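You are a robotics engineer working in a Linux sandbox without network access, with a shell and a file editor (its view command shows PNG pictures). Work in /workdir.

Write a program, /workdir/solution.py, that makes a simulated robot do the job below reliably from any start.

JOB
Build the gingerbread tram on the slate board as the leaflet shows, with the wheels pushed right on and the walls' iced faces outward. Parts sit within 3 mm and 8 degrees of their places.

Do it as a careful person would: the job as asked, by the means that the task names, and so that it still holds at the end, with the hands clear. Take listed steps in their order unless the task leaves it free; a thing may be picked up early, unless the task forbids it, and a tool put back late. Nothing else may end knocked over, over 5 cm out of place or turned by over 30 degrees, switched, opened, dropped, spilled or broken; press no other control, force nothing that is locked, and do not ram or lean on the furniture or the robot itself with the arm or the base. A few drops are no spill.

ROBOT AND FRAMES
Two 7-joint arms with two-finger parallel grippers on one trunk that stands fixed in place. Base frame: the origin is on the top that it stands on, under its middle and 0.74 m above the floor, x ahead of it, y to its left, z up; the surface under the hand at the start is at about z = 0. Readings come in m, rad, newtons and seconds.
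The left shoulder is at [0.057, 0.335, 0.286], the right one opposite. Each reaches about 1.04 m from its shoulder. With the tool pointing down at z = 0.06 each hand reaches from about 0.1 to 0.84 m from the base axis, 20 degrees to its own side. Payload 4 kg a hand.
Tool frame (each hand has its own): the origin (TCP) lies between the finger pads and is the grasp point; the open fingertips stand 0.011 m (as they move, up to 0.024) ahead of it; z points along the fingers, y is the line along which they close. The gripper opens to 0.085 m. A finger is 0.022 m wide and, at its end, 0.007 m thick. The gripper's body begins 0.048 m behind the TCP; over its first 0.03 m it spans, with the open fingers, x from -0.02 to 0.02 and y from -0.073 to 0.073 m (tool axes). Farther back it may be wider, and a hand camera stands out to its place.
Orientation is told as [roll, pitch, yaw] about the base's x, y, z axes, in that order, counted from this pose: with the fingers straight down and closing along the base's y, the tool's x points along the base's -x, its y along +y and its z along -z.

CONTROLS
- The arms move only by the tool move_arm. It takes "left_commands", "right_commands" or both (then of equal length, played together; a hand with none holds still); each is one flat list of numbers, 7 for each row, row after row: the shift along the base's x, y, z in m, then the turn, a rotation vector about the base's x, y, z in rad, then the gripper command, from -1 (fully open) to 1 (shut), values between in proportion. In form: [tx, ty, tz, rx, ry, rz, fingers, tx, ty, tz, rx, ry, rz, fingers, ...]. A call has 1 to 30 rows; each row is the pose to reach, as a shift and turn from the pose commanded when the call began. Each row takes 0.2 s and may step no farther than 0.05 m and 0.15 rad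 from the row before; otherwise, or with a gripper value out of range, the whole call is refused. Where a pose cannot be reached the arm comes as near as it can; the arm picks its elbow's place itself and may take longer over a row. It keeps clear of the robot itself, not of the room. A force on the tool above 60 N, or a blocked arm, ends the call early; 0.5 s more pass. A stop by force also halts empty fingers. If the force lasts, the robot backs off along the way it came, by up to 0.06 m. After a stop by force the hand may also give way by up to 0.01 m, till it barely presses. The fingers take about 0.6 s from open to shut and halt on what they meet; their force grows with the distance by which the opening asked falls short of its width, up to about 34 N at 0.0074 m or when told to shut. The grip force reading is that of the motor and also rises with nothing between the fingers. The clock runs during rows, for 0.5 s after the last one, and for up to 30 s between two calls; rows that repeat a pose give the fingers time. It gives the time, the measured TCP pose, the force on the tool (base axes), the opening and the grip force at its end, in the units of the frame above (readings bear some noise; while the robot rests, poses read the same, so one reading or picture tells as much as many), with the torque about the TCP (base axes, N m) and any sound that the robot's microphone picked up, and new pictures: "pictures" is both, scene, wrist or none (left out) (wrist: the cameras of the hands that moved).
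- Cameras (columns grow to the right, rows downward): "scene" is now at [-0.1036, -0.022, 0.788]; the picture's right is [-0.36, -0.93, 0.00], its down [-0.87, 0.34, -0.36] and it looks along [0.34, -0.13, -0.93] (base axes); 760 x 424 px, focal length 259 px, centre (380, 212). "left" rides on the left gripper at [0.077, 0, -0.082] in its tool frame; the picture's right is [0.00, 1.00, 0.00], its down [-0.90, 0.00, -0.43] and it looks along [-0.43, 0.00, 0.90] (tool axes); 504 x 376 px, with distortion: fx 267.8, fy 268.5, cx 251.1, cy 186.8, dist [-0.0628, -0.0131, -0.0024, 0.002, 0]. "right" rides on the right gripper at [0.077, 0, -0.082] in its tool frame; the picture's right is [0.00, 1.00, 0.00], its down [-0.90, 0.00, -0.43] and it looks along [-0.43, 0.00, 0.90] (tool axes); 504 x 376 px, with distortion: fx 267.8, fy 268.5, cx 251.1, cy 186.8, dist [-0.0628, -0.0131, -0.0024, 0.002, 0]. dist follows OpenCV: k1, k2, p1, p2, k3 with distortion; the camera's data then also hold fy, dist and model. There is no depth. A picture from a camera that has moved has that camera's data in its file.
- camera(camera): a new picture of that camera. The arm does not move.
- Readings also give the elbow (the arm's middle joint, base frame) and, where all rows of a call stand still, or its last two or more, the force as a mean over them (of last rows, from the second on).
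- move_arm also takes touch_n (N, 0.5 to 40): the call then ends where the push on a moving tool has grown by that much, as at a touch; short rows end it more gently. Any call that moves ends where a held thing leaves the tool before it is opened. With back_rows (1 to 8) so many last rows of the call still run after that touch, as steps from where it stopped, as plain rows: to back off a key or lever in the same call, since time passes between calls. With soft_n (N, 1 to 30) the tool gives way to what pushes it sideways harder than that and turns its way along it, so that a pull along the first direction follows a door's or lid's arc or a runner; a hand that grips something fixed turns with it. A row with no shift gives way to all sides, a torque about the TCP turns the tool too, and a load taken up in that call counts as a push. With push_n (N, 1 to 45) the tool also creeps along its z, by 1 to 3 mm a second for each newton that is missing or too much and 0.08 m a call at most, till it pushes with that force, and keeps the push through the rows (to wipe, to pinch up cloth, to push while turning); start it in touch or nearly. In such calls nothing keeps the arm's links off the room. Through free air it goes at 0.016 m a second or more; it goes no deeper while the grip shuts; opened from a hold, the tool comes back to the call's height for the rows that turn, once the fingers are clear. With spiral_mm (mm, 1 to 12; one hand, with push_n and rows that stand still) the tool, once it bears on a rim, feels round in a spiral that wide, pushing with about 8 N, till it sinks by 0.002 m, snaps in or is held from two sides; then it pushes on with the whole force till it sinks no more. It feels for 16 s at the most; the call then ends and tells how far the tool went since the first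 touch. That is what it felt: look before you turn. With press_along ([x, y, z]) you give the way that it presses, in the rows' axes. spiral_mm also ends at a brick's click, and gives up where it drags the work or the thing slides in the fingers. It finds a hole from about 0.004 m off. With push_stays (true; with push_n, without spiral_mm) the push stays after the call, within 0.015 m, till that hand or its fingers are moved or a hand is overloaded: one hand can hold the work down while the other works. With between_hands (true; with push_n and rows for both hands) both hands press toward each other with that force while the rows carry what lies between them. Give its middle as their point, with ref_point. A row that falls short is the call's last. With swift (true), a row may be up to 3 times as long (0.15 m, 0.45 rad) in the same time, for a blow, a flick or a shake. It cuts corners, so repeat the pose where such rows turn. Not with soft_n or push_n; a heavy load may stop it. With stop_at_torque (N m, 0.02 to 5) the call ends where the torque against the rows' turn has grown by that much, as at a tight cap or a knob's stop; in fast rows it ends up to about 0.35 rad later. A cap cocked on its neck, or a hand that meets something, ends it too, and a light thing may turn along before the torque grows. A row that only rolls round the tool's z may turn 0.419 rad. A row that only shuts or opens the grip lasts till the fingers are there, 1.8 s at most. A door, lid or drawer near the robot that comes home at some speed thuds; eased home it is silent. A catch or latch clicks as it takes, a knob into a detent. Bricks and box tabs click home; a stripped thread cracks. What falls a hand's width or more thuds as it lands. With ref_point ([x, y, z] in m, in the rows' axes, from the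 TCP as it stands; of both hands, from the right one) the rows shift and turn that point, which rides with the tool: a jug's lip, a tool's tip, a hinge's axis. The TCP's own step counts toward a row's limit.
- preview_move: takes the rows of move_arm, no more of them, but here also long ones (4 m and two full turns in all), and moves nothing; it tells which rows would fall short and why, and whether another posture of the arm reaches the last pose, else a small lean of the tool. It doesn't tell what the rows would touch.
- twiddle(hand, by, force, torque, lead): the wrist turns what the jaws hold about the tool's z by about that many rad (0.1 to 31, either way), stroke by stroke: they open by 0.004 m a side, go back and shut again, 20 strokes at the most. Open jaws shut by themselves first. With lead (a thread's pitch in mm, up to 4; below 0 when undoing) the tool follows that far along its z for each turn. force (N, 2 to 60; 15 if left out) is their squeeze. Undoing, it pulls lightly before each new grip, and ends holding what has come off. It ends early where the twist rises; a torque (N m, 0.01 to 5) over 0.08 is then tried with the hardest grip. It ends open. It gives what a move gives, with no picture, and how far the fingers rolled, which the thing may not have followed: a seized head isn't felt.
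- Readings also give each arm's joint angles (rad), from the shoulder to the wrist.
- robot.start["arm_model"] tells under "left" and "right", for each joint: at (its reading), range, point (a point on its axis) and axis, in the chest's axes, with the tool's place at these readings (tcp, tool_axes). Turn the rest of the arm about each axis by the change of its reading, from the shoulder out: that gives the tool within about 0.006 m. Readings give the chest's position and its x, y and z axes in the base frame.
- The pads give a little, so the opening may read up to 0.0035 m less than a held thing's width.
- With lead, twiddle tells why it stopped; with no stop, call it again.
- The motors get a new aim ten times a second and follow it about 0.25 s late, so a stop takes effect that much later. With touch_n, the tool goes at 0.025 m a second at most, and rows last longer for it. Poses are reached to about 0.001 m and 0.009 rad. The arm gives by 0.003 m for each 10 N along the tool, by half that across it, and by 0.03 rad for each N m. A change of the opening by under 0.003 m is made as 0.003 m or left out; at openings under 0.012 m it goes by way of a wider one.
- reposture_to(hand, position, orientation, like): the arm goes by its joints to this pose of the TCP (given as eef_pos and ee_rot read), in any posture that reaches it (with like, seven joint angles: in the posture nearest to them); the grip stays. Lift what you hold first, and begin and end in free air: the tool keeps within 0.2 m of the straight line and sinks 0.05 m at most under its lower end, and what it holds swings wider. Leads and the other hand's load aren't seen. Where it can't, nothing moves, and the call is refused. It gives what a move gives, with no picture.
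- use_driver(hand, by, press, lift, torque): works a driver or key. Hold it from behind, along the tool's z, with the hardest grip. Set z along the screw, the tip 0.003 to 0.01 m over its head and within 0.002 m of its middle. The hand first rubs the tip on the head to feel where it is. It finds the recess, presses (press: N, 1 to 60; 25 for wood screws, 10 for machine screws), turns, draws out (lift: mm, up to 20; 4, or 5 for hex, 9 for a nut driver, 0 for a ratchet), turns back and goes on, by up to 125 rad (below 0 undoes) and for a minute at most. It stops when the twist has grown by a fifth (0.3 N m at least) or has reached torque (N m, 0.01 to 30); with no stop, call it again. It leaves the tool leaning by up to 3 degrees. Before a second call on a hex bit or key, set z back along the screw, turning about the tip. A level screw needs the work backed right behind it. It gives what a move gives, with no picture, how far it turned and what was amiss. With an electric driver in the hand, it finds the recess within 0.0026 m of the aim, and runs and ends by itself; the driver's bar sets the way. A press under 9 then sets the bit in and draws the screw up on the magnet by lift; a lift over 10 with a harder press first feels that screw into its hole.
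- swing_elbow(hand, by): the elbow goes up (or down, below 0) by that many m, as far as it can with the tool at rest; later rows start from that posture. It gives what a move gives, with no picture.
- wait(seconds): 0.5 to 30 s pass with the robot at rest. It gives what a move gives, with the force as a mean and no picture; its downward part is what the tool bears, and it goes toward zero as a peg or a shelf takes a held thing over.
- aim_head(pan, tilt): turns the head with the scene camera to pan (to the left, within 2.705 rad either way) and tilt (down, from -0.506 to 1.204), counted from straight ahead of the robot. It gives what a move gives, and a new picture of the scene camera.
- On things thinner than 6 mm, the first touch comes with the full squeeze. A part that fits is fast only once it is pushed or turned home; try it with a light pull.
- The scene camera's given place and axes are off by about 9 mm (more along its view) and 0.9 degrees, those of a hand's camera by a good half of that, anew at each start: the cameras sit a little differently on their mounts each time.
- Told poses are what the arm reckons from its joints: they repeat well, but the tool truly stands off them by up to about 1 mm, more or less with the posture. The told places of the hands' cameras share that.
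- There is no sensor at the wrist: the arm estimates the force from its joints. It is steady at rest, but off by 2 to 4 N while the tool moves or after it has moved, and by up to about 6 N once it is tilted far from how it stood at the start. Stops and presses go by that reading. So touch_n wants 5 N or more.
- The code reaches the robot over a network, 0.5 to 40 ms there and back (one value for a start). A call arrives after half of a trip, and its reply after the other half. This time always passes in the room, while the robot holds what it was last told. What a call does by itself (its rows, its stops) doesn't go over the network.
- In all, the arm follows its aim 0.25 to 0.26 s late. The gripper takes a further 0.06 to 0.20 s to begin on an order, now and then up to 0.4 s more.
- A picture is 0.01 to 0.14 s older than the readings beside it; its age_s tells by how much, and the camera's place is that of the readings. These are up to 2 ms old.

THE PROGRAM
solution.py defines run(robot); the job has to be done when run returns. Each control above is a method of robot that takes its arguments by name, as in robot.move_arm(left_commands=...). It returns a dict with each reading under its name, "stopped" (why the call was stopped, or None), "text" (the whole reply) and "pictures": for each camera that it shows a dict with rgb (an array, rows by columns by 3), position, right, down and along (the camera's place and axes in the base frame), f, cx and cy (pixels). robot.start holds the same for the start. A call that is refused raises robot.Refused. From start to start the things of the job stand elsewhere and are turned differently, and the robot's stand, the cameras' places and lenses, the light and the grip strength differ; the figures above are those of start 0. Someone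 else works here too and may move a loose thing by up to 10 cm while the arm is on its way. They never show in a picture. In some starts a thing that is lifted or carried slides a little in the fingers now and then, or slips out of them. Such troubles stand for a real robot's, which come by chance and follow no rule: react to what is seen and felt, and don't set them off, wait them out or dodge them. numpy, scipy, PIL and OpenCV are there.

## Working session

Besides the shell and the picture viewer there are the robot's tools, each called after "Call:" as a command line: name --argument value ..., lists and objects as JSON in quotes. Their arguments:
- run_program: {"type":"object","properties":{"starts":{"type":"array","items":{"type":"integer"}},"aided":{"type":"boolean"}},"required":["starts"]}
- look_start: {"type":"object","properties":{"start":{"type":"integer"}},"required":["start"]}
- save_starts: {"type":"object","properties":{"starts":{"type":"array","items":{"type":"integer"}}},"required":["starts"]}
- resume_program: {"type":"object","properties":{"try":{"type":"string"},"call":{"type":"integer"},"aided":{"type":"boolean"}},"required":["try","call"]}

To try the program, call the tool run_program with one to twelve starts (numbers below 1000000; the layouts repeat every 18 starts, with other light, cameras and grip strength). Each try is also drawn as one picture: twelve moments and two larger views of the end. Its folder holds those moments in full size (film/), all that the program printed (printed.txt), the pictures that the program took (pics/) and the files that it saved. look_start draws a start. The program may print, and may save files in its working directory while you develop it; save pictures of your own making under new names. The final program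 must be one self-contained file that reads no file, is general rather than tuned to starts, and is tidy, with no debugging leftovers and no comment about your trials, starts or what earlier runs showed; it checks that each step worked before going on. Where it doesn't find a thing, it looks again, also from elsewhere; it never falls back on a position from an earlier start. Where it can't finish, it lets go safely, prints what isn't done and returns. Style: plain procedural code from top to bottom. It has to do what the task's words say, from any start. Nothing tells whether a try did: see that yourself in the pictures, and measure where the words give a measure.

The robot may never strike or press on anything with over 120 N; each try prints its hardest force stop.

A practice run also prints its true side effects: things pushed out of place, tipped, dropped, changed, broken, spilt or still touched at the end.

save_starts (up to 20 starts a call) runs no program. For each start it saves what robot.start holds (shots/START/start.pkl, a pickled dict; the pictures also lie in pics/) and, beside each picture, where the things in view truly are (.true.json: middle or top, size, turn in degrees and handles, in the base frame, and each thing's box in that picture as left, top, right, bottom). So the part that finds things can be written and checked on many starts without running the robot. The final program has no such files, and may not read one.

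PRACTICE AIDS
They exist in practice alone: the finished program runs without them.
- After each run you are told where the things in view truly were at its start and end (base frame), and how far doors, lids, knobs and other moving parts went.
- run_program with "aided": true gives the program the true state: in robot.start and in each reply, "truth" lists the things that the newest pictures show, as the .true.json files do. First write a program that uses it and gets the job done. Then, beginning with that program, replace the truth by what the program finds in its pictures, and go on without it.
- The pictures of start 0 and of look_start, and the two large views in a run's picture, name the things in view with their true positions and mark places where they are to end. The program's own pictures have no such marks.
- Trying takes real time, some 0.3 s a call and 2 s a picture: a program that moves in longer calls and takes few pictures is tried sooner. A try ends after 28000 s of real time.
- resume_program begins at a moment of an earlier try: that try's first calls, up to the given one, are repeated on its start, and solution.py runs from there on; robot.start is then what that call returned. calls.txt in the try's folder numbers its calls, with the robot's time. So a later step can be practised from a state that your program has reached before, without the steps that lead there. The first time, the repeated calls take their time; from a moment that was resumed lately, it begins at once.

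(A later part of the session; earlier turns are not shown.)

```bash
cd /workdir && cat src/a_geom.py src/b_parts.py
```

```text
import heapq
import itertools

import cv2
import numpy as np
from scipy.optimize import least_squares
from scipy.spatial import KDTree
from scipy.spatial.transform import Rotation

MM = 0.001


# ---------------------------------------------------------------- frames

def frame(x=0.0, y=0.0, z=0.0, yaw=0.0, pitch=0.0, roll=0.0):
    pose = np.eye(4)
    pose[:3, :3] = Rotation.from_euler('xyz', [roll, pitch, yaw]).as_matrix()
    pose[:3, 3] = x, y, z
    return pose


def nudge(six):
    """The frame of a shift (three numbers) and a rotation vector (three more)."""
    pose = np.eye(4)
    pose[:3, :3] = cv2.Rodrigues(np.array(six[3:], float))[0]
    pose[:3, 3] = six[:3]
    return pose


def as_six(pose):
    return np.r_[pose[:3, 3], Rotation.from_matrix(pose[:3, :3]).as_rotvec()]


def inv(pose):
    return np.linalg.inv(pose)


def place(pose, points):
    return np.asarray(points) @ pose[:3, :3].T + pose[:3, 3]


def yaw_of(pose):
    return np.arctan2(pose[1, 0], pose[0, 0])


def wrap(angle, period=2 * np.pi):
    return (angle + period / 2) % period - period / 2


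def norm(vectors):
    return np.linalg.norm(vectors, axis=-1)


# ---------------------------------------------------------------- solid models

COLOURS = {
    'table': (180, 180, 180), 'ginger': (162, 97, 52), 'wood': (183, 145, 97), 'red': (185, 50, 45),
    'chocolate': (80, 52, 38), 'icing': (225, 223, 216), 'slate': (64, 66, 70), 'yellow': (235, 175, 48),
    'blue': (118, 138, 168), 'hollow': (60, 48, 40), 'red hollow': (58, 8, 7), 'finger': (60, 60, 60)}
PAINTS = list(COLOURS)
PALETTE = np.array(list(COLOURS.values()), float)
PLANE_AXES = {'x': [1, 2, 0], 'y': [0, 2, 1], 'z': [0, 1, 2]}


def rectangle(length, width, u=0.0, v=0.0, radius=0.0):
    if not radius:
        return [(u + a * length / 2, v + b * width / 2) for a, b in ((1, 1), (-1, 1), (-1, -1), (1, -1))]
    return [(cu + radius * np.cos(t), cv + radius * np.sin(t))
            for k, (cu, cv) in enumerate(rectangle(length - 2 * radius, width - 2 * radius, u, v))
            for t in np.linspace(k, k + 1, 5) * np.pi / 2]


def circle(diameter, u=0.0, v=0.0, sides=24):
    turns = np.arange(sides) * 2 * np.pi / sides
    return np.c_[u + diameter / 2 * np.cos(turns), v + diameter / 2 * np.sin(turns)]


def mirrored(half):
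    return list(half) + [(-u, v) for u, v in reversed(half)]


def prism(paint, outline, axis, low, high, blunt=0.0):
    """An outline (mm) in the plane of the two other axes, drawn out along one axis; blunt is the edges' radius."""
    start = np.array(outline, float) * MM
    if np.sum(start[:, 0] * np.roll(start[:, 1], -1) - start[:, 1] * np.roll(start[:, 0], -1)) < 0:
        start = start[::-1]
    side = np.roll(start, -1, 0) - start
    low, high = sorted((low * MM, high * MM))
    return {'paint': PAINTS.index(paint), 'axes': PLANE_AXES[axis], 'start': start, 'side': side, 'blunt': blunt * MM,
            'out': np.c_[side[:, 1], -side[:, 0]] / norm(side)[:, None],
            'low': np.r_[start.min(0), low], 'high': np.r_[start.max(0), high]}


def model(*prisms, spacing=1.3 * MM):
    """A solid, with points along its edges: place, direction and the normals of the two faces that meet there."""
    edges, blunt = [], []
    for p in prisms:
        low, high = p['low'][2], p['high'][2]
        back = np.argsort(p['axes'])
        for k, (start, side, out) in enumerate(zip(p['start'], p['side'], p['out'])):
            lines = [([*start, low], [*side, 0], [0, 0, -1]), ([*start, high], [*side, 0], [0, 0, 1]),
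                     ([*start, low], [0, 0, high - low], [*p['out'][k - 1], 0])]
            for begin, span, second in lines[:3 if high - low > 2 * MM else 2]:
                count = max(1, int(norm(span) / spacing))
                edges += [np.array([np.add(begin, np.multiply(span, (i + 0.5) / count)), span / norm(span),
                                    [*out, 0], second])[:, back] for i in range(count)]
                blunt += [p['blunt']] * count
    edges = np.array(edges)
    return {'prisms': prisms, 'edges': edges, 'blunt': np.array(blunt),
            'low': edges[:, 0].min(0), 'high': edges[:, 0].max(0)}


def seen_points(solid, chosen, eye):
    """Where the chosen edge points appear to be from the eye, as the edges are rounded."""
    point, along, first, second = solid['edges'][chosen].transpose(1, 0, 2)
    rim = np.sum(first * (eye - point), 1) * np.sum(second * (eye - point), 1) < 0
    outward = np.where(rim[:, None], np.cross(along, eye - point), first + second)
    outward *= (np.sign(np.sum(outward * (first + second), 1)) / norm(outward))[:, None]
    corner = (first + second) / (1 + np.sum(first * second, 1, keepdims=True))
    return point + solid['blunt'][chosen, None] * (outward - corner)


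def crosses_box(eye, rays, low, high):
    a, b = (low - eye) / rays, (high - eye) / rays
    return np.maximum(np.minimum(a, b).max(1), 0) <= np.maximum(a, b).min(1) + 1e-6


def hit_prism(p, eye, rays):
    """Depth and face normal where rays meet a prism, all in the prism's own axes."""
    depth, normal = np.full(len(rays), np.inf), np.zeros((len(rays), 3))
    front = np.sum((eye[:2] - p['start']) * p['out'], 1) > 0
    if front.any():
        start, side, out = p['start'][front], p['side'][front], p['out'][front]
        t = np.sum((start - eye[:2]) * out, 1) / np.minimum(rays[:, :2] @ out.T, -1e-9)
        along = (np.sum((eye[:2] - start) * side, 1) + t * (rays[:, :2] @ side.T)) / np.sum(side ** 2, 1)
        height = eye[2] + t * rays[:, 2:]
        t[(along < 0) | (along > 1) | (height < p['low'][2]) | (height > p['high'][2])] = np.inf
        depth, normal[:, :2] = t.min(1), out[t.argmin(1)]
    cap = np.clip(eye[2], p['low'][2], p['high'][2])
    t = (cap - eye[2]) / rays[:, 2]
    u, v = (eye[k] + t[:, None] * rays[:, k:k + 1] - p['start'][:, k] for k in (0, 1))
    crossed = ((v < 0) != (v < p['side'][:, 1])) & ((v * p['side'][:, 0] > u * p['side'][:, 1]) == (p['side'][:, 1] > 0))
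    inside = (crossed.sum(1) % 2 == 1) & (t > 0)
    depth[inside], normal[inside] = t[inside], (0, 0, np.sign(eye[2] - cap))
    return depth, normal


def cast(bodies, eye, rays):
    """Depth, paint and shade of what rays meet first among the bodies, each a (model, pose)."""
    depth, paint, shade = np.full(len(rays), np.inf), np.zeros(len(rays), int), np.ones(len(rays))
    for solid, pose in bodies:
        own_eye, own_rays = place(inv(pose), eye), rays @ pose[:3, :3] + 1e-12
        near = np.flatnonzero(crosses_box(own_eye, own_rays, solid['low'], solid['high']))
        for p in solid['prisms'] if len(near) else ():
            axes = p['axes']
            some = near[crosses_box(own_eye[axes], own_rays[near][:, axes], p['low'], p['high'])]
            if len(some):
                t, normal = hit_prism(p, own_eye[axes], own_rays[some][:, axes])
                first = t < depth[some]
                some = some[first]
                depth[some], paint[some] = t[first], p['paint']
                shade[some] = 0.65 + 0.35 * (normal[first] @ pose[2, axes]).clip(0, 1)
    return depth, paint, shade


# ---------------------------------------------------------------- pictures

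def project(view, points, camera=None):
    local = place(inv(view['camera'] if camera is None else camera), points)
    x, y = (local[..., k] / np.maximum(local[..., 2], 0.005) for k in (0, 1))
    k1, k2, p1, p2 = view['dist'][:4]
    r2 = np.minimum(x * x + y * y, 2.0)
    radial = 1 + k1 * r2 + k2 * r2 * r2
    x, y = x * radial + 2 * p1 * x * y + p2 * (r2 + 2 * x * x), y * radial + p1 * (r2 + 2 * y * y) + 2 * p2 * x * y
    lens = view['lens']
    return np.stack([x * lens[0, 0] + lens[0, 2], y * lens[1, 1] + lens[1, 2]], -1)


def rays_through(view, pixels):
    flat = cv2.undistortPoints(np.array(pixels, float).reshape(-1, 1, 2), view['lens'], view['dist'])[:, 0]
    return np.c_[flat, np.ones(len(flat))] @ view['camera'][:3, :3].T


def within(view, pixels, margin=0):
    rows, columns = view['rgb'].shape[:2]
    return np.all((pixels >= margin) & (pixels <= (columns - 1 - margin, rows - 1 - margin)), -1)


def sample(image, pixels):
    pixels = pixels.astype(np.float32)
    return cv2.remap(image, pixels[..., 0], pixels[..., 1], cv2.INTER_CUBIC, borderMode=cv2.BORDER_REPLICATE)


def tones(rgb):
    """Brightness and two hue figures, scaled so that one is a usual stray within a paint."""
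    r, g, b = np.moveaxis(np.log(np.maximum(rgb, 0) + 14), -1, 0)
    return np.stack([(r + g + b) / 3 / 0.45, (r - g) / 0.13, (g - b) / 0.2], -1)


def white_balanced(rgb):
    """The picture scaled so that the bright, nearly grey table top has its nominal colour."""
    rgb = rgb.astype(np.float32)
    some = rgb[::4, ::4].reshape(-1, 3) + 1
    grey = some[(some.max(1) < 1.45 * some.min(1)) & (some[:, 1] < 1.07 * some[:, 0])]
    grey = grey[grey.sum(1) >= 0.6 * np.percentile(grey.sum(1), 95)] if len(grey) else some
    unclipped = grey[grey.max(1) < 250]
    hue = np.median((unclipped / unclipped.mean(1, keepdims=True)) if len(unclipped) else np.ones((1, 3)), 0)
    return (rgb * PALETTE[0] / (hue * np.median(grey))).astype(np.float32)


def match_edges(view, solid, pose, others, reach):
    """Finds the solid's visible edges in the picture, within reach (px) of where the pose puts them."""
    eye = view['camera'][:3, 3]
    edges = solid['edges']
    sight = place(inv(pose), eye) - edges[:, 0]
    facing = np.einsum('nkj,nj->nk', edges[:, 2:], sight) > 0
    rim = facing[:, 0] != facing[:, 1]
    crease = facing.all(1) & (np.abs((edges[:, 2] - edges[:, 3]) @ pose[2, :3]) > 0.7)
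    points = place(pose, edges[:, 0])
    pixels = project(view, points)
    step = project(view, points + MM * edges[:, 1] @ pose[:3, :3].T) - pixels
    density = np.minimum(norm(step) * 1.3 / 2.5, 1) * (rim | crease) * within(view, pixels, 4)
    keep = np.flatnonzero(np.diff(np.floor(np.cumsum(np.r_[0, density]))) > 0)
    found = {'chosen': keep[:0], 'points': np.zeros((0, 3)), 'normal': np.zeros((0, 2)), 'offset': np.zeros(0),
             'weight': np.zeros(0), 'expected': 0}
    if not len(keep):
        return found
    points, pixels = points[keep], pixels[keep]
    normal = step[keep, ::-1] * (1, -1) / norm(step[keep])[:, None]
    beside = [rays_through(view, pixels + k * normal) for k in (-2.4, -0.6, 0.6, 2.4)]
    depth, paint, shade = (a.reshape(5, -1) for a in cast([(solid, pose), *others], eye, np.vstack([points - eye, *beside])))
    colour = PALETTE[paint] * shade[..., None]
    usable = (((1 - depth[0]) * norm(points - eye) < 0.6 * MM) & (paint[1:] < PAINTS.index('finger')).all(0)
              & (paint[1] == paint[2]) & (paint[3] == paint[4]) & (norm(colour[3] - colour[2]) > 35)
              & (crease[keep] | (paint[2] != paint[3])))
    if not usable.any():
        return found
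    same_paint = (paint[2] == paint[3])[usable]
    keep, normal, before, after = keep[usable], normal[usable], colour[2, usable], colour[3, usable]
    points = seen_points(solid, keep, place(inv(pose), eye))
    pixels = project(view, place(pose, points))

    shifts = np.arange(-reach - 2.5, reach + 2.6, 0.5)
    line = pixels[:, None] + shifts[:, None] * normal[:, None]
    profile = sum(sample(view['rgb'], line + k * normal[:, None, ::-1] * (1, -1)) for k in (-1, 0, 1)) / 3
    change = (profile[:, 3:-1] - profile[:, 1:-3] + profile[:, 4:] - profile[:, :-4]) / 3
    slope = np.einsum('nsc,nc->ns', change, (after - before) / norm(after - before)[:, None])
    seen = tones(profile)
    unlike = [np.sum((seen[:, part] - tones(side)[:, None]) ** 2, -1)
              for part, side in ((slice(1, -9), before), (slice(9, -1), after))]
    middle, left, right = slope[:, 3:-3], slope[:, 2:-4], slope[:, 4:-2]
    peak = (middle >= left) & (middle > right) & (middle > 4)
    score = peak * np.sqrt(np.abs(middle)) * np.exp(-0.5 * (shifts[5:-5] / (reach + 1)) ** 2)
    likeness = 1 / (1 + unlike[0] / 5) / (1 + unlike[1] / 5)
    best = np.arange(len(score)), (score * likeness).argmax(1)
    good = peak[best] & (likeness[best] > 0.06)
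    exact = shifts[5:-5][best[1]] + 0.25 * (left - right)[best] / np.minimum((left + right - 2 * middle)[best], -1e-6)
    weight = np.minimum(middle[best] / 18, 1) * np.minimum(likeness[best] / 0.25, 1) * np.where(same_paint, 0.5, 1)
    return {'chosen': keep[good], 'points': points[good], 'normal': normal[good], 'weight': weight[good],
            'offset': (np.sum(pixels * normal, 1) + exact)[good], 'expected': len(keep)}


def misfit(view, found, pose, camera=None):
    """How far (px) the pose puts each matched edge point off its edge in the picture."""
    return np.sum(project(view, place(pose, found['points']), camera) * found['normal'], 1) - found['offset']


def solve(errors, weight, start, spread, tolerance):
    """Robust least squares on errors(x) in px, with x drawn toward zero by its spread. Gives x and its covariance."""
    x = start.copy()
    for _ in range(2):
        now = errors(x)
        slopes = np.array([(errors(x + 1e-6 * e) - now) / 1e-6 for e in np.eye(len(x))]).T * spread
        step = np.zeros(len(x))
        for k in range(8):
            trust = (weight / 0.6 / (1 + ((now + slopes @ step) / (tolerance * (1 + 2 * 0.6 ** k))) ** 2)) ** 2
            normal = slopes.T @ (slopes * trust[:, None]) + np.eye(len(x))
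            step = -np.linalg.solve(normal, slopes.T @ (trust * now) + x / spread)
        x = x + step * spread
    return x, np.linalg.inv(normal) * np.outer(spread, spread)


# ---------------------------------------------------------------- the kit (mm)

def band(width, low, high, u=0.0):
    return rectangle(width, high - low, u, (low + high) / 2)


def at(x=0.0, y=0.0, z=0.0, yaw=0.0, pitch=0.0, roll=0.0):
    """A frame given in mm and degrees."""
    return frame(x * MM, y * MM, z * MM, *np.radians([yaw, pitch, roll]))


BOTH = (1, -1)
BOARD = model(
    prism('slate', rectangle(230.2, 130.1), 'z', 0, 14.7, 3),
    prism('ginger', rectangle(110, 28.2), 'z', 13, 46, 0.8),
    *[prism('icing', rectangle(216.6, 3.4, 0, s * 20), 'z', 14.7, 15) for s in BOTH],
    *[prism('icing', circle(6, s * 32, 31.4), 'y', -28.7, 28.7, 0.6) for s in BOTH],
    *[prism('icing', circle(6, s * 32), 'z', 46, 58.5, 0.6) for s in BOTH])
WHEEL = model(
    prism('chocolate', circle(28), 'y', -5.3, 5.3, 1),
    *[prism('icing', circle(21), 'y', s * 5.3, s * 5.6) for s in BOTH],
    *[prism('chocolate', circle(16.3), 'y', s * 5.3, s * 5.62) for s in BOTH])
FLOOR = model(
    prism('ginger', rectangle(176, 54, radius=8), 'z', 0, 10),
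    prism('red', rectangle(40, 24, radius=3), 'z', 10, 24, 3),
    *[prism('hollow', circle(6.5, s * 32), 'z', z, z + 0.02) for s in BOTH for z in (-0.02, 10)],
    *[prism('hollow', rectangle(6.4, 24.5, s * 70), 'z', z, z + 0.02) for s in BOTH for z in (-0.02, 10)])
END_WALL = model(
    prism('ginger', mirrored([(12, -14), (12, 0), (37, 0), (37, 60), (26.5, 60), (26.5, 29.5), (19.5, 29.5),
                              (19.5, 60), (12, 60), (12, 76)]), 'y', -3, 3, 0.3),
    prism('icing', band(35.3, 29.6, 57.3), 'y', 3, 3.05),
    prism('blue', band(28.2, 33.2, 53.6), 'y', 3, 3.07),
    prism('yellow', band(35.3, 2.5, 29.6), 'y', 3, 3.05))
SIDE_WALL = model(
    prism('ginger', mirrored([(66.5, 0), (66.5, 30.5), (73.5, 30.5), (73.5, 0), (84, 0), (84, 60)]), 'y', -3, 3, 0.3),
    prism('icing', band(129, 29.5, 57.3), 'y', 3, 3.05),
    *[prism('blue', band(16, 33.4, 53.4, k * 20.65), 'y', 3, 3.07) for k in np.arange(6) - 2.5],
    prism('yellow', band(129, 2.5, 29.5), 'y', 3, 3.05))
ROOF = model(
    prism('ginger', rectangle(176, 56, radius=8), 'z', 0, 6),
    prism('icing', rectangle(96.3, 30.3, radius=8), 'z', 6, 20),
    prism('hollow', rectangle(16.5, 6.5), 'z', 20, 20.02),
    *[prism('icing', rectangle(116, 7, 0, s * 21.5), 'z', 6, 6.3) for s in BOTH],
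    *[prism('hollow', rectangle(7.2, 25, s * 70), 'z', z, z + 0.02) for s in BOTH for z in (-0.02, 6)])
FIGURE_TWO = [(-8.6, 11), (-8.1, 13), (-6.5, 14.2), (-4.7, 14.6), (-2.6, 14.1), (-1.2, 12.8), (-0.8, 11.1), (-1.4, 9.2),
              (-5.4, 5.1), (-0.7, 5.1), (-0.7, 3.2), (-8.8, 3.2), (-7.9, 5.8), (-3.4, 10), (-3.2, 11.8), (-4.7, 12.7),
              (-6, 12.1), (-6.3, 10.8)]
ROUTE_NUMBER = [('icing', FIGURE_TWO, 7.55), ('icing', circle(7.2, 4.2, 11.2, 14), 7.55), ('icing', circle(7.7, 4.2, 6.35, 14), 7.55),
                ('red', circle(2.85, 4.2, 11.4, 8), 7.57), ('red', circle(3.35, 4.2, 6.3, 8), 7.57)]
SIGN = model(
    prism('red', rectangle(34, 15, radius=2.3), 'z', 0, 18, 0.2),
    prism('red hollow', rectangle(24.6, 6.6), 'z', -0.02, 0),
    *[prism(paint, np.multiply(outline, (-s, 1)), 'y', s * 7.5, s * top) for s in BOTH for paint, outline, top in ROUTE_NUMBER])
PANTOGRAPH = model(
    prism('chocolate', mirrored([(8, -13), (8, 0), (10.5, 0), (25, 19), (9, 38)]), 'y', -2.9, 2.9),
    *[prism('icing', [(14.8, 19), (0, 31.4), (-14.8, 19), (0, 6.6)], 'y', s * 2.9, s * 3.1) for s in BOTH])
LEAFLET = model(prism('table', [(0, 0), (153, 265), (193, 0)], 'y', -210, 210), spacing=0.05)
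LEAFLET_PRINT = model(
    prism('slate', band(121, 11, 79, -101), 'x', -0.2, 0),
    prism('icing', band(48, 32, 59, -101), 'x', -0.4, 0),
    *[prism('ginger', band(21, 30, 61, s * 35 - 101), 'x', -0.3, 0) for s in BOTH],
    prism('slate', [(147, 39), (81, 13), (55, 36), (120, 62)], 'x', -0.2, 0),
    prism('slate', [(195, 221), (132, 194), (106, 216), (169, 241)], 'x', -0.2, 0))


def holder(length, width, height, slot=0.0, places=()):
    return model(prism('wood', rectangle(length, width), 'z', 0, height),
                 *[prism('hollow', rectangle(slot, 6.6, x, y), 'z', height, height + 0.02) for x, y in places])


# Things that stand on the table, each with the parts that it holds at first.
STANDING = {
    'board': (BOARD, {}), 'floor': (FLOOR, {}), 'roof': (ROOF, {}),
    'side wall holder': (holder(190, 84, 20, 169, [(0, 26), (0, -26)]),
                         {'side wall 1': (SIDE_WALL, at(0, 26, 6)), 'side wall 2': (SIDE_WALL, at(0, -26, 6))}),
    'end wall holder': (holder(200, 44, 22, 24.6, [(60, 0), (-60, 0)]),
                        {'end wall 1': (END_WALL, at(60, 0, 22)), 'end wall 2': (END_WALL, at(-60, 0, 22))}),
    'wheel holder': (holder(130, 84, 12), {f'wheel {k + 1}': (WHEEL, at(x, y, 19.5))
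                                           for k, (x, y) in enumerate(rectangle(70, 50))}),
    'pantograph holder': (holder(56, 44, 20, 16.6, [(0, 0)]), {'pantograph': (PANTOGRAPH, at(0, 0, 20))}),
    'sign 1': (SIGN, {}), 'sign 2': (SIGN, {}), 'leaflet': (LEAFLET, {'print': (LEAFLET_PRINT, at(pitch=30))})}

# The head's post and the two arms' feet, with the room that the robot leaves around them.
ROBOT_POSTS = model(prism('finger', circle(96), 'z', 0, 700), prism('finger', rectangle(190, 62, -20), 'z', 80, 112),
                    prism('finger', [(0, 100), (-45, 100), (-170, 800), (-100, 800)], 'y', -28, 28),
                    *[prism('finger', circle(140, 60, s * 330), 'z', 0, 700) for s in BOTH], spacing=1)
WRIST = model(prism('finger', circle(104), 'z', -320, -70), prism('finger', rectangle(70, 56, 72), 'z', -118, -60), spacing=1)
DOWN = np.diag([-1.0, 1.0, -1.0, 1.0])


def fingertip_lead(width):
    """How far the fingertips stand ahead of the TCP at this opening."""
    return 0.024 - 0.013 * (min(max(width, 0), 0.085) / 0.085) ** 2.3


def gripper(width):
    """The fingers and their links in the tool frame, for what they hide from the hand's camera."""
    gap, tip = width / 2 / MM, fingertip_lead(width) / MM
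    pad = [(gap - 0.6, tip + 0.8), (gap + 7.2, tip + 0.8), (gap + 14.5, tip - 8), (gap + 15, tip - 39), (gap - 0.6, tip - 39)]
    links = [(gap - 0.6, tip - 36), (gap + 18, tip - 30), (gap + 36, tip - 37), (78, -70), (0, -70), (0, -50)]
    return model(*[prism('finger', [(s * y, z) for y, z in outline], 'x', -half, half)
                   for s in BOTH for outline, half in ((pad, 11.8), (links, 16))], spacing=1)
```

```bash
cd /workdir && cat src/c_see.py src/d_move.py
```

```text
# ---------------------------------------------------------------- finding things in a picture

INDEPENDENT_POINTS = 100
TABLE = ((-0.1, -0.65), (0.75, 0.65))
# How bright a paint may appear, the sheen on it, and how unusual that is for a thing and for the table.
SHADES = ((1.1, 0, 0, 0), (0.8, 0, 0, 0), (0.58, 0, 0, 0.7), (0.42, 0, 0.7, 2.5), (0.3, 0, 1.5, 5), (0.2, 0, 3, 8),
          (0.5, 18, 0.5, 2), (0.75, 28, 0.7, 0), (0.9, 50, 1.5, 0))


def make_view(picture, mount):
    u, _, v = np.linalg.svd(np.c_[picture['right'], picture['down'], picture['along']])
    told = np.eye(4)
    told[:3, :3], told[:3, 3] = u @ v, picture['position']
    lens = np.array([[picture['f'], 0, picture['cx']], [0, picture.get('fy', picture['f']), picture['cy']], [0, 0, 1]])
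    return {'rgb': white_balanced(picture['rgb']), 'told': told, 'camera': told @ mount, 'lens': lens,
            'dist': np.array(picture.get('dist', np.zeros(5)), float), 'hidden': []}


def paint_shares(view):
    """For each pixel, how likely it shows each paint."""
    if 'shares' not in view:
        seen = tones(view['rgb'])
        odds = np.stack([np.exp(-0.35 * np.sum((seen - tone) ** 2, -1)) + 1e-9
                         for tone in tones(PALETTE[:PAINTS.index('hollow')] * 0.85).astype(np.float32)], -1)
        odds[..., 0] += odds[..., PAINTS.index('icing')]
        odds[..., PAINTS.index('icing')] = 0
        view['shares'] = odds / (odds.sum(-1, keepdims=True) + 0.003)
    return view['shares']


def level_grid(centre, half, step):
    ticks = np.arange(-half, half + 1) * step
    return np.stack([*np.meshgrid(centre[0] + ticks, centre[1] + ticks), np.full((len(ticks),) * 2, centre[2])], -1)


def moved(bodies, pose):
    return [(solid, pose @ own) for solid, own in bodies]


def corners(bodies):
    return np.vstack([place(pose, np.stack(np.meshgrid(*zip(solid['low'], solid['high'])), -1).reshape(-1, 3))
                      for solid, pose in bodies])


def search(view, bodies, centre, radius, yaws):
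    """Slides and turns a coloured drawing of the bodies over the table around centre. Gives (score, pose) by rank."""
    bodies = [(solid, own) for solid, own in bodies if any(p['paint'] for p in solid['prisms'])]
    eye, box = view['camera'][:3, 3], corners(bodies)
    height = np.ptp(box[:, 2])
    middle = np.array([centre[0], centre[1], box[:, 2].max() - height / 2])
    size = norm(box[:, :2]).max() + height / 2 * min(norm(middle[:2] - eye[:2]) / (eye[2] - middle[2]), 2)
    step = max(size / 26, 1.5 * MM)
    half, slack = int(size / step) + 4, int(radius / step) + 1
    window = level_grid(middle, half + slack, step)
    pixels = project(view, window)
    known_depth, known_paint, _ = (a.reshape(window.shape[:2]) for a in cast(view['hidden'], eye, window.reshape(-1, 3) - eye))
    blind = ~within(view, pixels) | (known_depth < 1) | (known_paint == bodies[0][0]['prisms'][0]['paint'])
    shares = paint_shares(view)[tuple(np.where(blind[..., None], 0, pixels + 0.5).astype(int).T[::-1])].transpose(1, 0, 2)
    shares[blind] = 0.35
    rays = level_grid(middle, half, step).reshape(-1, 3) - eye
    results = []
    for yaw in yaws:
        depth, paint, _ = (a.reshape(2 * half + 1, -1) for a in cast(moved(bodies, frame(*middle[:2], 0, yaw)), eye, rays))
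        inside = np.isfinite(depth)
        paint[paint == PAINTS.index('icing')] = 0
        masks = {k: (inside & (paint == k)).astype(np.float32) for k in set(paint[inside]) if k < PAINTS.index('hollow')}
        main = max(masks, key=lambda k: masks[k].sum() * (k > 0))
        if shares[..., main][~blind].sum() < 0.15 * masks[main].sum():
            return []
        around = cv2.dilate(inside.astype(np.float32), np.ones((7, 7))) - inside
        terms = [(shares[..., k], mask) for k, mask in masks.items()]
        terms.append((np.where(blind, 0.35, 0.5 + 0.5 * shares[..., 0] - 0.5 * shares[..., main]), around))
        score = np.exp(sum(np.log(0.05 + cv2.matchTemplate(np.ascontiguousarray(share, np.float32), mask / mask.sum(), cv2.TM_CCORR))
                           * mask.sum() ** 0.3 for share, mask in terms) / sum(mask.sum() ** 0.3 for _, mask in terms))
        peaks = np.argwhere(score == cv2.dilate(score, np.ones((9, 9))))
        for row, column in sorted(peaks, key=lambda p: -score[tuple(p)])[:3]:
            results.append((score[row, column], frame(*window[row + half, column + half, :2], 0, yaw)))
    return sorted(results, key=lambda result: -result[0])


def search_table(view, bodies, yaws):
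    """The same over the whole table; one result for each spot."""
    results = [result for x in np.arange(0.08, 0.6, 0.16) for y in np.arange(-0.56, 0.6, 0.16)
               for result in search(view, bodies, (x, y), 0.085, yaws)]
    spots = []
    for score, pose in sorted(results, key=lambda result: -result[0]):
        if len(spots) < 3 and all(norm(pose[:2, 3] - known[:2, 3]) > 0.04 for _, known in spots):
            spots.append((score, pose))
    return spots


def with_gains(view, known):
    """The view with, for each pixel, the known bodies' depth and how much better than they each paint accounts for it."""
    seen = tones(cv2.GaussianBlur(view['rgb'], None, 0.6))[..., None, :]
    costs = np.full((*seen.shape[:2], len(PAINTS)), 9, np.float32)
    for shade, sheen, on_things, on_table in SHADES:
        rarity = np.float32([on_table] + [on_things] * (len(PAINTS) - 1))
        costs = np.minimum(costs, np.square(seen - np.float32(tones(PALETTE * shade + sheen))) @ np.float32([3, 1, 1]) + rarity)
    costs[..., PAINTS.index('finger')] = 0
    eye, shape = view['camera'][:3, 3], costs.shape[:2]
    rays = rays_through(view, np.stack(np.meshgrid(*map(np.arange, shape[::-1])), -1))
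    depth, paint, _ = cast([*known, *view['hidden'], (ROBOT_POSTS, np.eye(4))], eye, rays)
    ground = eye[:2] + rays[:, :2] * (eye[2] / np.maximum(-rays[:, 2:], 1e-6))
    printed = cast([body for body in known if body[0] is LEAFLET], eye, rays)[0] < depth + 0.01
    paint[np.where(np.isinf(depth), (ground != ground.clip(*TABLE)).any(1), printed)] = PAINTS.index('finger')
    near = cv2.dilate(np.uint8(paint.reshape(shape)[..., None] == np.arange(len(PAINTS))), np.ones((5, 5)))
    return dict(view, depth=depth.reshape(shape), gains=(np.where(near, costs, 9).min(-1, keepdims=True) - costs).clip(-4, 4))


def pixels_of(view, points):
    """The rows and columns at which points appear, and whether the known bodies leave them in sight."""
    pixels = project(view, points)
    inside = within(view, pixels)
    columns, rows = np.moveaxis((pixels * inside[..., None] + 0.5).astype(int), -1, 0)
    return rows, columns, inside & (place(inv(view['camera']), points)[..., 2] < view['depth'][rows, columns])


def strays(views, solid, centre, radius):
    """The likeliest points around centre where the pictures agree on something of the solid's colours that isn't known."""
    size, step = norm(solid['high'] - solid['low']), radius / 80
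    paints = [p['paint'] for p in solid['prisms'] if p['paint'] < PAINTS.index('hollow')]
    grids = np.float32([level_grid((*centre[:2], z), 80, step) for z in np.arange(0.003, 0.17, 0.006)])
    signs, sights = [], 0
    for view in views:
        rows, columns, in_sight = pixels_of(view, grids)
        signs.append(np.clip(view['gains'][..., paints].max(-1) - 1, 0, 3)[rows, columns] / 3 * in_sight)
        sights += in_sight
    agreement = (np.sum(signs, 0) - np.max(signs, 0)) / np.maximum(sights - 1, 1)
    agreement = np.array([cv2.GaussianBlur(level, None, size / 6 / step) for level in agreement])
    agreement /= 1 + (norm(grids[..., :2] - centre[:2]) / radius) ** 2
    points = []
    while len(points) < 2 and agreement.max() > 0.02:
        points.append(grids[np.unravel_index(agreement.argmax(), agreement.shape)])
        NOTE('stray', points[-1] / MM, float(agreement.max()))
        agreement[norm(grids[..., :2] - points[-1][:2]) < size] = 0
    return points


def skin(solid):
    """Points spread over the solid as seen from its six sides, each with its paint and its area as an outward vector."""
    size, pieces = solid['high'] - solid['low'], []
    for axis, side in itertools.product(range(3), BOTH):
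        counts = np.where(np.arange(3) == axis, 1, np.ceil(size / (size @ np.roll(size, 1) / 170) ** 0.5))
        cells = np.stack(np.meshgrid(*[(np.arange(count) + 0.5) / count for count in counts]), -1).reshape(-1, 3)
        outward = side * np.eye(3)[axis]
        rays = solid['low'] + cells * size - 50 * outward
        depth, paint, _ = cast([(solid, np.eye(4))], 50 * outward, rays)
        pieces += [(50 * outward + d * ray, p, outward * np.prod(size / counts) / size[axis])
                   for d, ray, p in zip(depth, rays, paint) if np.isfinite(d)]
    return [np.array(column) for column in zip(*pieces)]


def gain(views, surface, turns, shifts):
    """For each of many poses of a solid with this skin, how much better the pictures are accounted for with it there."""
    points, paints, areas = surface
    points, areas = points @ turns.transpose(0, 2, 1) + shifts[:, None], areas @ turns.transpose(0, 2, 1)
    total = np.sum((points[..., 2] < -2 * MM) * norm(areas), 1) * -15 * len(views)
    for view in views:
        rows, columns, in_sight = pixels_of(view, points)
        sight = view['camera'][:3, 3] - points
        solid_angles = np.maximum(np.sum(areas * sight, -1), 0) / norm(sight) ** 3
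        total += np.sum(view['gains'][rows, columns, paints] * in_sight * solid_angles, 1)
    return total


def tumble(views, solid, point):
    """Tries the solid in many attitudes around the point and improves each by chance steps. Gives the best poses."""
    chance, surface = np.random.default_rng(0), skin(solid)
    size, middle = norm(solid['high'] - solid['low']), (solid['low'] + solid['high']) / 2
    surface[0] -= middle
    flat = Rotation.from_euler('zxz', np.c_[chance.integers(4, size=(600, 2)) * np.pi / 2, chance.uniform(0, 2 * np.pi, 600)])
    turns = np.r_[flat.as_matrix(), Rotation.from_quat(chance.normal(size=(600, 4))).as_matrix()]
    shifts = point + chance.normal(size=(len(turns), 3)) * size / 10
    scores = gain(views, surface, turns, shifts)
    for keep, reach in ((600, 1), (300, 0.7), (100, 0.45), (40, 0.25), (20, 0.12)):
        turns, shifts, scores = (values[np.argsort(-scores)[:keep]] for values in (turns, shifts, scores))
        for _ in range(int(180 / keep ** 0.5)):
            step = chance.normal(size=(keep, 6)) * (chance.random((keep, 6)) < 0.5) * reach
            trial = Rotation.from_rotvec(step[:, 3:] * 0.4).as_matrix() @ turns, shifts + step[:, :3] * size / 10
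            better = (new := gain(views, surface, *trial)) > scores
            turns[better], shifts[better], scores[better] = trial[0][better], trial[1][better], new[better]
    return [nudge([*shifts[k], *Rotation.from_matrix(turns[k]).as_rotvec()]) @ frame(*-middle) for k in np.argsort(-scores)]


def refine(views, bodies, guess, spread, others=(), reaches=(6, 3, 2)):
    """Fits the pose of a rigid group of bodies to the edges in the views.

    spread says how far the pose may be from the guess: three shifts and three turns, in its own axes.
    Gives the pose, the share of the expected edge points that agree with it, and their number."""
    x, spread = np.zeros(6), np.array(spread, float)
    for reach in reaches:
        posed = moved(bodies, guess @ nudge(x))
        matches = [(view, own, match_edges(view, *posed[k], [*posed[:k], *posed[k + 1:], *others, *view['hidden']], reach))
                   for view in views for k, (_, own) in enumerate(bodies)]

        def errors(six):
            pose = guess @ nudge(six)
            return np.concatenate([misfit(view, found, pose @ own) for view, own, found in matches])

        weight = np.concatenate([found['weight'] for _, _, found in matches])
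        weight = weight / max(len(weight) / INDEPENDENT_POINTS, 1) ** 0.5
        x, covariance = solve(errors, weight, x, spread, max(reach / 3, 0.6))
    agreeing = int(np.sum(np.abs(errors(x)) < 1.0))
    expected = sum(found['expected'] for _, _, found in matches)
    return {'pose': guess @ nudge(x), 'share': agreeing / max(expected, 1), 'count': agreeing,
            'doubt': np.sqrt(np.diag(covariance))}


def favour(views, bodies, instead, others):
    """The share of the telling pixels that speak for the bodies, not for what may be there instead; a half if they are few."""
    votes = [True, False] * 40
    for view in views:
        outline = project(view, corners(bodies))
        pixels = np.stack(np.meshgrid(*np.linspace(outline.min(0), outline.max(0), 50).T), -1).reshape(-1, 2)
        pixels = pixels[within(view, pixels)]
        if len(pixels):
            rays, seen = rays_through(view, pixels), tones(sample(view['rgb'], pixels[None])[0])
            drawings = [cast([*some, *others, *view['hidden']], view['camera'][:3, 3], rays) for some in (bodies, instead)]
            first, second = (tones(PALETTE[paint] * shade[:, None]) for _, paint, shade in drawings)
            votes += list((norm(seen - first) < norm(seen - second))[norm(first - second) > 1.5])
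    return np.mean(votes)


# ---------------------------------------------------------------- the arms

HANDS = ('left', 'right')
SIDE = {'left': 1, 'right': -1}
UP = np.array([0.0, 0.0, 1.0])
TRAVEL_HEIGHT = 0.27
FULLY_OPEN = 0.085
NOW = {}
AIM = {}
OPENING = {hand: FULLY_OPEN for hand in HANDS}
MOUNT = {camera: np.eye(4) for camera in (*HANDS, 'scene')}


class Trouble(Exception):
    """A step has not worked."""


class Refusal(Trouble):
    """The robot has refused a call, and nothing has moved."""


class Unseen(Trouble):
    """A search of the whole table has not found a thing."""


def call(control, **arguments):
    try:
        NOW.update(getattr(NOW['robot'], control)(**arguments))
    except NOW['robot'].Refused as refusal:
        raise Refusal(str(refusal))
    return NOW.get('stopped')


def other(hand):
    return HANDS[hand == 'left']


def tool(hand):
    roll, pitch, yaw = NOW[hand + '_ee_rot']
    return frame(*NOW[hand + '_eef_pos'], yaw, pitch, roll) @ DOWN


def shifted(pose, shift):
    return frame(*shift) @ pose


def way_between(start, goal):
    """Shift and rotation vector from one pose to another, in the base's axes."""
    return np.r_[goal[:3, 3] - start[:3, 3], Rotation.from_matrix(goal[:3, :3] @ start[:3, :3].T).as_rotvec()]


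def arm_at(hand, joints):
    """The places of the joints and the pose of the tool at these joint angles."""
    arm = NOW['arm_model'][hand]
    pose, points = frame(*NOW['chest position']), []
    for angle, rest, point, axis in zip(joints, arm['at'], arm['point'], arm['axis']):
        turn = nudge([0, 0, 0, *np.multiply(axis, angle - rest)])
        turn[:3, 3] = point - turn[:3, :3] @ point
        points.append(place(pose, point))
        pose = pose @ turn
    end = frame(*arm['tcp'])
    end[:3, :3] = np.transpose(arm['tool_axes'])
    return np.array(points), pose @ end


def posture(hand, goal):
    """Joint angles for a tool pose, elbow up and away from the joints' ends, and how awkward they are (over 1: no use)."""
    arm = NOW['arm_model'][hand]
    limits = np.transpose(arm['range']) + np.outer(BOTH, [0.2, 0.1, 0.2, 0.07, 0.2, 0.1, 0.25])
    x, y = goal[:2, 3] - 0.3 * goal[:2, 2] - arm['point'][0][:2]
    bearing = SIDE[hand] * np.arctan2(y, x)
    seed = [-bearing, 0.6, 0, 1.6, 0, 0.9, wrap(np.pi + bearing - SIDE[hand] * yaw_of(goal @ DOWN))]

    def faults(joints):
        return np.r_[way_between(arm_at(hand, joints)[1], goal) * ([400] * 3 + [150] * 3), 0.4 * joints[[2, 4]]]

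    best = least_squares(faults, np.clip(seed, limits[0] + 0.01, limits[1] - 0.01), bounds=limits, max_nfev=25, ftol=1e-3)
    points = arm_at(hand, best.x)[0]
    links = np.vstack([np.linspace(points[3], points[5], 12), np.linspace(points[5], goal[:3, 3] - 0.08 * goal[:3, 2], 8)])
    return best.x, norm(best.fun) + max(0, 0.13 - norm(links[:, :2] + np.outer(links[:, 2], [0.08, 0])).min()) * 40


def rows_through(hand, goals, step):
    """Rows from the commanded pose straight through the goals, with one more to come to rest."""
    ways = [np.zeros(6)]
    for goal in goals:
        way = way_between(AIM[hand], goal)
        count = max(norm((way - ways[-1])[:3]) / step, norm((way - ways[-1])[3:]) / 0.13)
        ways += list(np.linspace(ways[-1], way, int(min(count, 28 // len(goals) - 1)) + 2)[1:])
    fingers = 1 - 2 * OPENING[hand] / FULLY_OPEN
    return {hand + '_commands': [float(value) for way in ways[1:] + ways[-1:] for value in (*way, fingers)]}


def move(hand, *goals, step=0.04, **options):
    """Moves the tool and keeps track of the commanded pose. Gives the reason for a stop, if any."""
    start, line = AIM[hand], (goals[-1] - AIM[hand])[:3, 3]
    stopped = call('move_arm', **rows_through(hand, goals, step), **options)
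    AIM[hand] = goals[-1]
    if stopped and 'touch_n' in options:
        AIM[hand] = shifted(goals[-1], line * ((tool(hand) - start)[:3, 3] @ line / (line @ line) - 1))
    if 'push_n' in options or norm((tool(hand) - AIM[hand])[:3, 3]) > (3 * MM if stopped else 15 * MM):
        AIM[hand] = tool(hand)
    return stopped


def go(hand, *goals, **options):
    """A move through free air that has to arrive."""
    for _ in range(2):
        stopped = move(hand, *goals, **options)
        left = way_between(tool(hand), goals[-1])
        if stopped:
            raise Trouble(stopped)
        if norm(left[:3]) < 2 * MM and norm(left[3:]) < 0.025:
            return
        NOTE('short', left / MM)
        AIM[hand], goals = tool(hand), goals[-1:]
    raise Trouble('a pose was not reached')


def set_fingers(hand, opening):
    OPENING[hand] = np.clip(opening, 0, FULLY_OPEN)
    move(hand, AIM[hand])
    return NOW[hand + '_grip_width']


def holding(hand):
    """Whether something keeps the fingers from the opening that they were asked for."""
    return NOW[hand + '_grip_width'] > OPENING[hand] + 1.5 * MM or NOW[hand + '_finger_force'] > 5


def raised(pose, height):
    return shifted(pose, UP * max(height - pose[2, 3], 0))


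def above(pose, height):
    return shifted(pose, UP * height)


def behind(pose, distance, aside=0.0):
    """The tool pose drawn back along the fingers, and moved along the line on which they close."""
    return pose @ frame(y=aside, z=-distance)


def tilt(pose):
    return np.arccos(np.clip(-pose[2, 2], -1, 1))


def reposture(hand, goal):
    """Goes by the joints over to above the goal. False if the arm finds no way."""
    high = raised(goal, TRAVEL_HEIGHT)
    yaw = yaw_of(high @ DOWN)
    lean = frame(yaw=-yaw) @ high @ DOWN
    try:
        stopped = call('reposture_to', hand=hand, position=high[:3, 3].tolist(), like=posture(hand, goal)[0].tolist(),
                       orientation=[*np.arctan2(-lean[[1, 2], [2, 0]], lean[[1, 0], [1, 0]]).tolist(), float(yaw)])
    except Refusal:
        return False
    AIM[hand] = tool(hand) if stopped else high
    if stopped:
        raise Trouble(stopped)
    return True


def preview(hand, *goals):
    call('preview_move', **rows_through(hand, goals, 0.1))
    if 'fall short' in NOW['text']:
        NOTE('preview', NOW['text'][:200])
        raise Refusal(f'the {hand} arm cannot get there')


def swing(hand, goal):
    """Goes up and over to above the goal; if need be, by way of a pose in front of the shoulder, and on in stages."""
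    if tool(hand)[2, 3] < TRAVEL_HEIGHT - 0.02 and move(hand, raised(AIM[hand], TRAVEL_HEIGHT)):
        raise Trouble(NOW['stopped'])
    if not reposture(hand, goal):
        NOTE('detour')
        reposture(hand, frame(0.4, SIDE[hand] * 0.2, 0.36, -SIDE[hand] * 0.5) @ DOWN)
        if not reposture(hand, goal):
            NOTE('detour by rows')
            stages = np.linspace(NOW[hand + '_joint angles'], posture(hand, goal)[0], 5)[1:-1]
            for stage in [*(arm_at(hand, joints)[1] for joints in stages), goal]:
                preview(hand, raised(stage, TRAVEL_HEIGHT))
                go(hand, raised(stage, TRAVEL_HEIGHT))


def park(hand):
    spot = frame(0.25, SIDE[hand] * 0.6, 0.36, -SIDE[hand] * 1.2) @ DOWN
    if norm(tool(hand)[:3, 3] - spot[:3, 3]) > 0.03:
        swing(hand, spot)


def travel(hand, goal, *later):
    """Takes the hand to the goal, in a posture from which it can go on to the later poses."""
    park(other(hand))
    swing(hand, goal)
    preview(hand, goal, *later)
    if goal[2, 3] < TRAVEL_HEIGHT:
        go(hand, goal)
```

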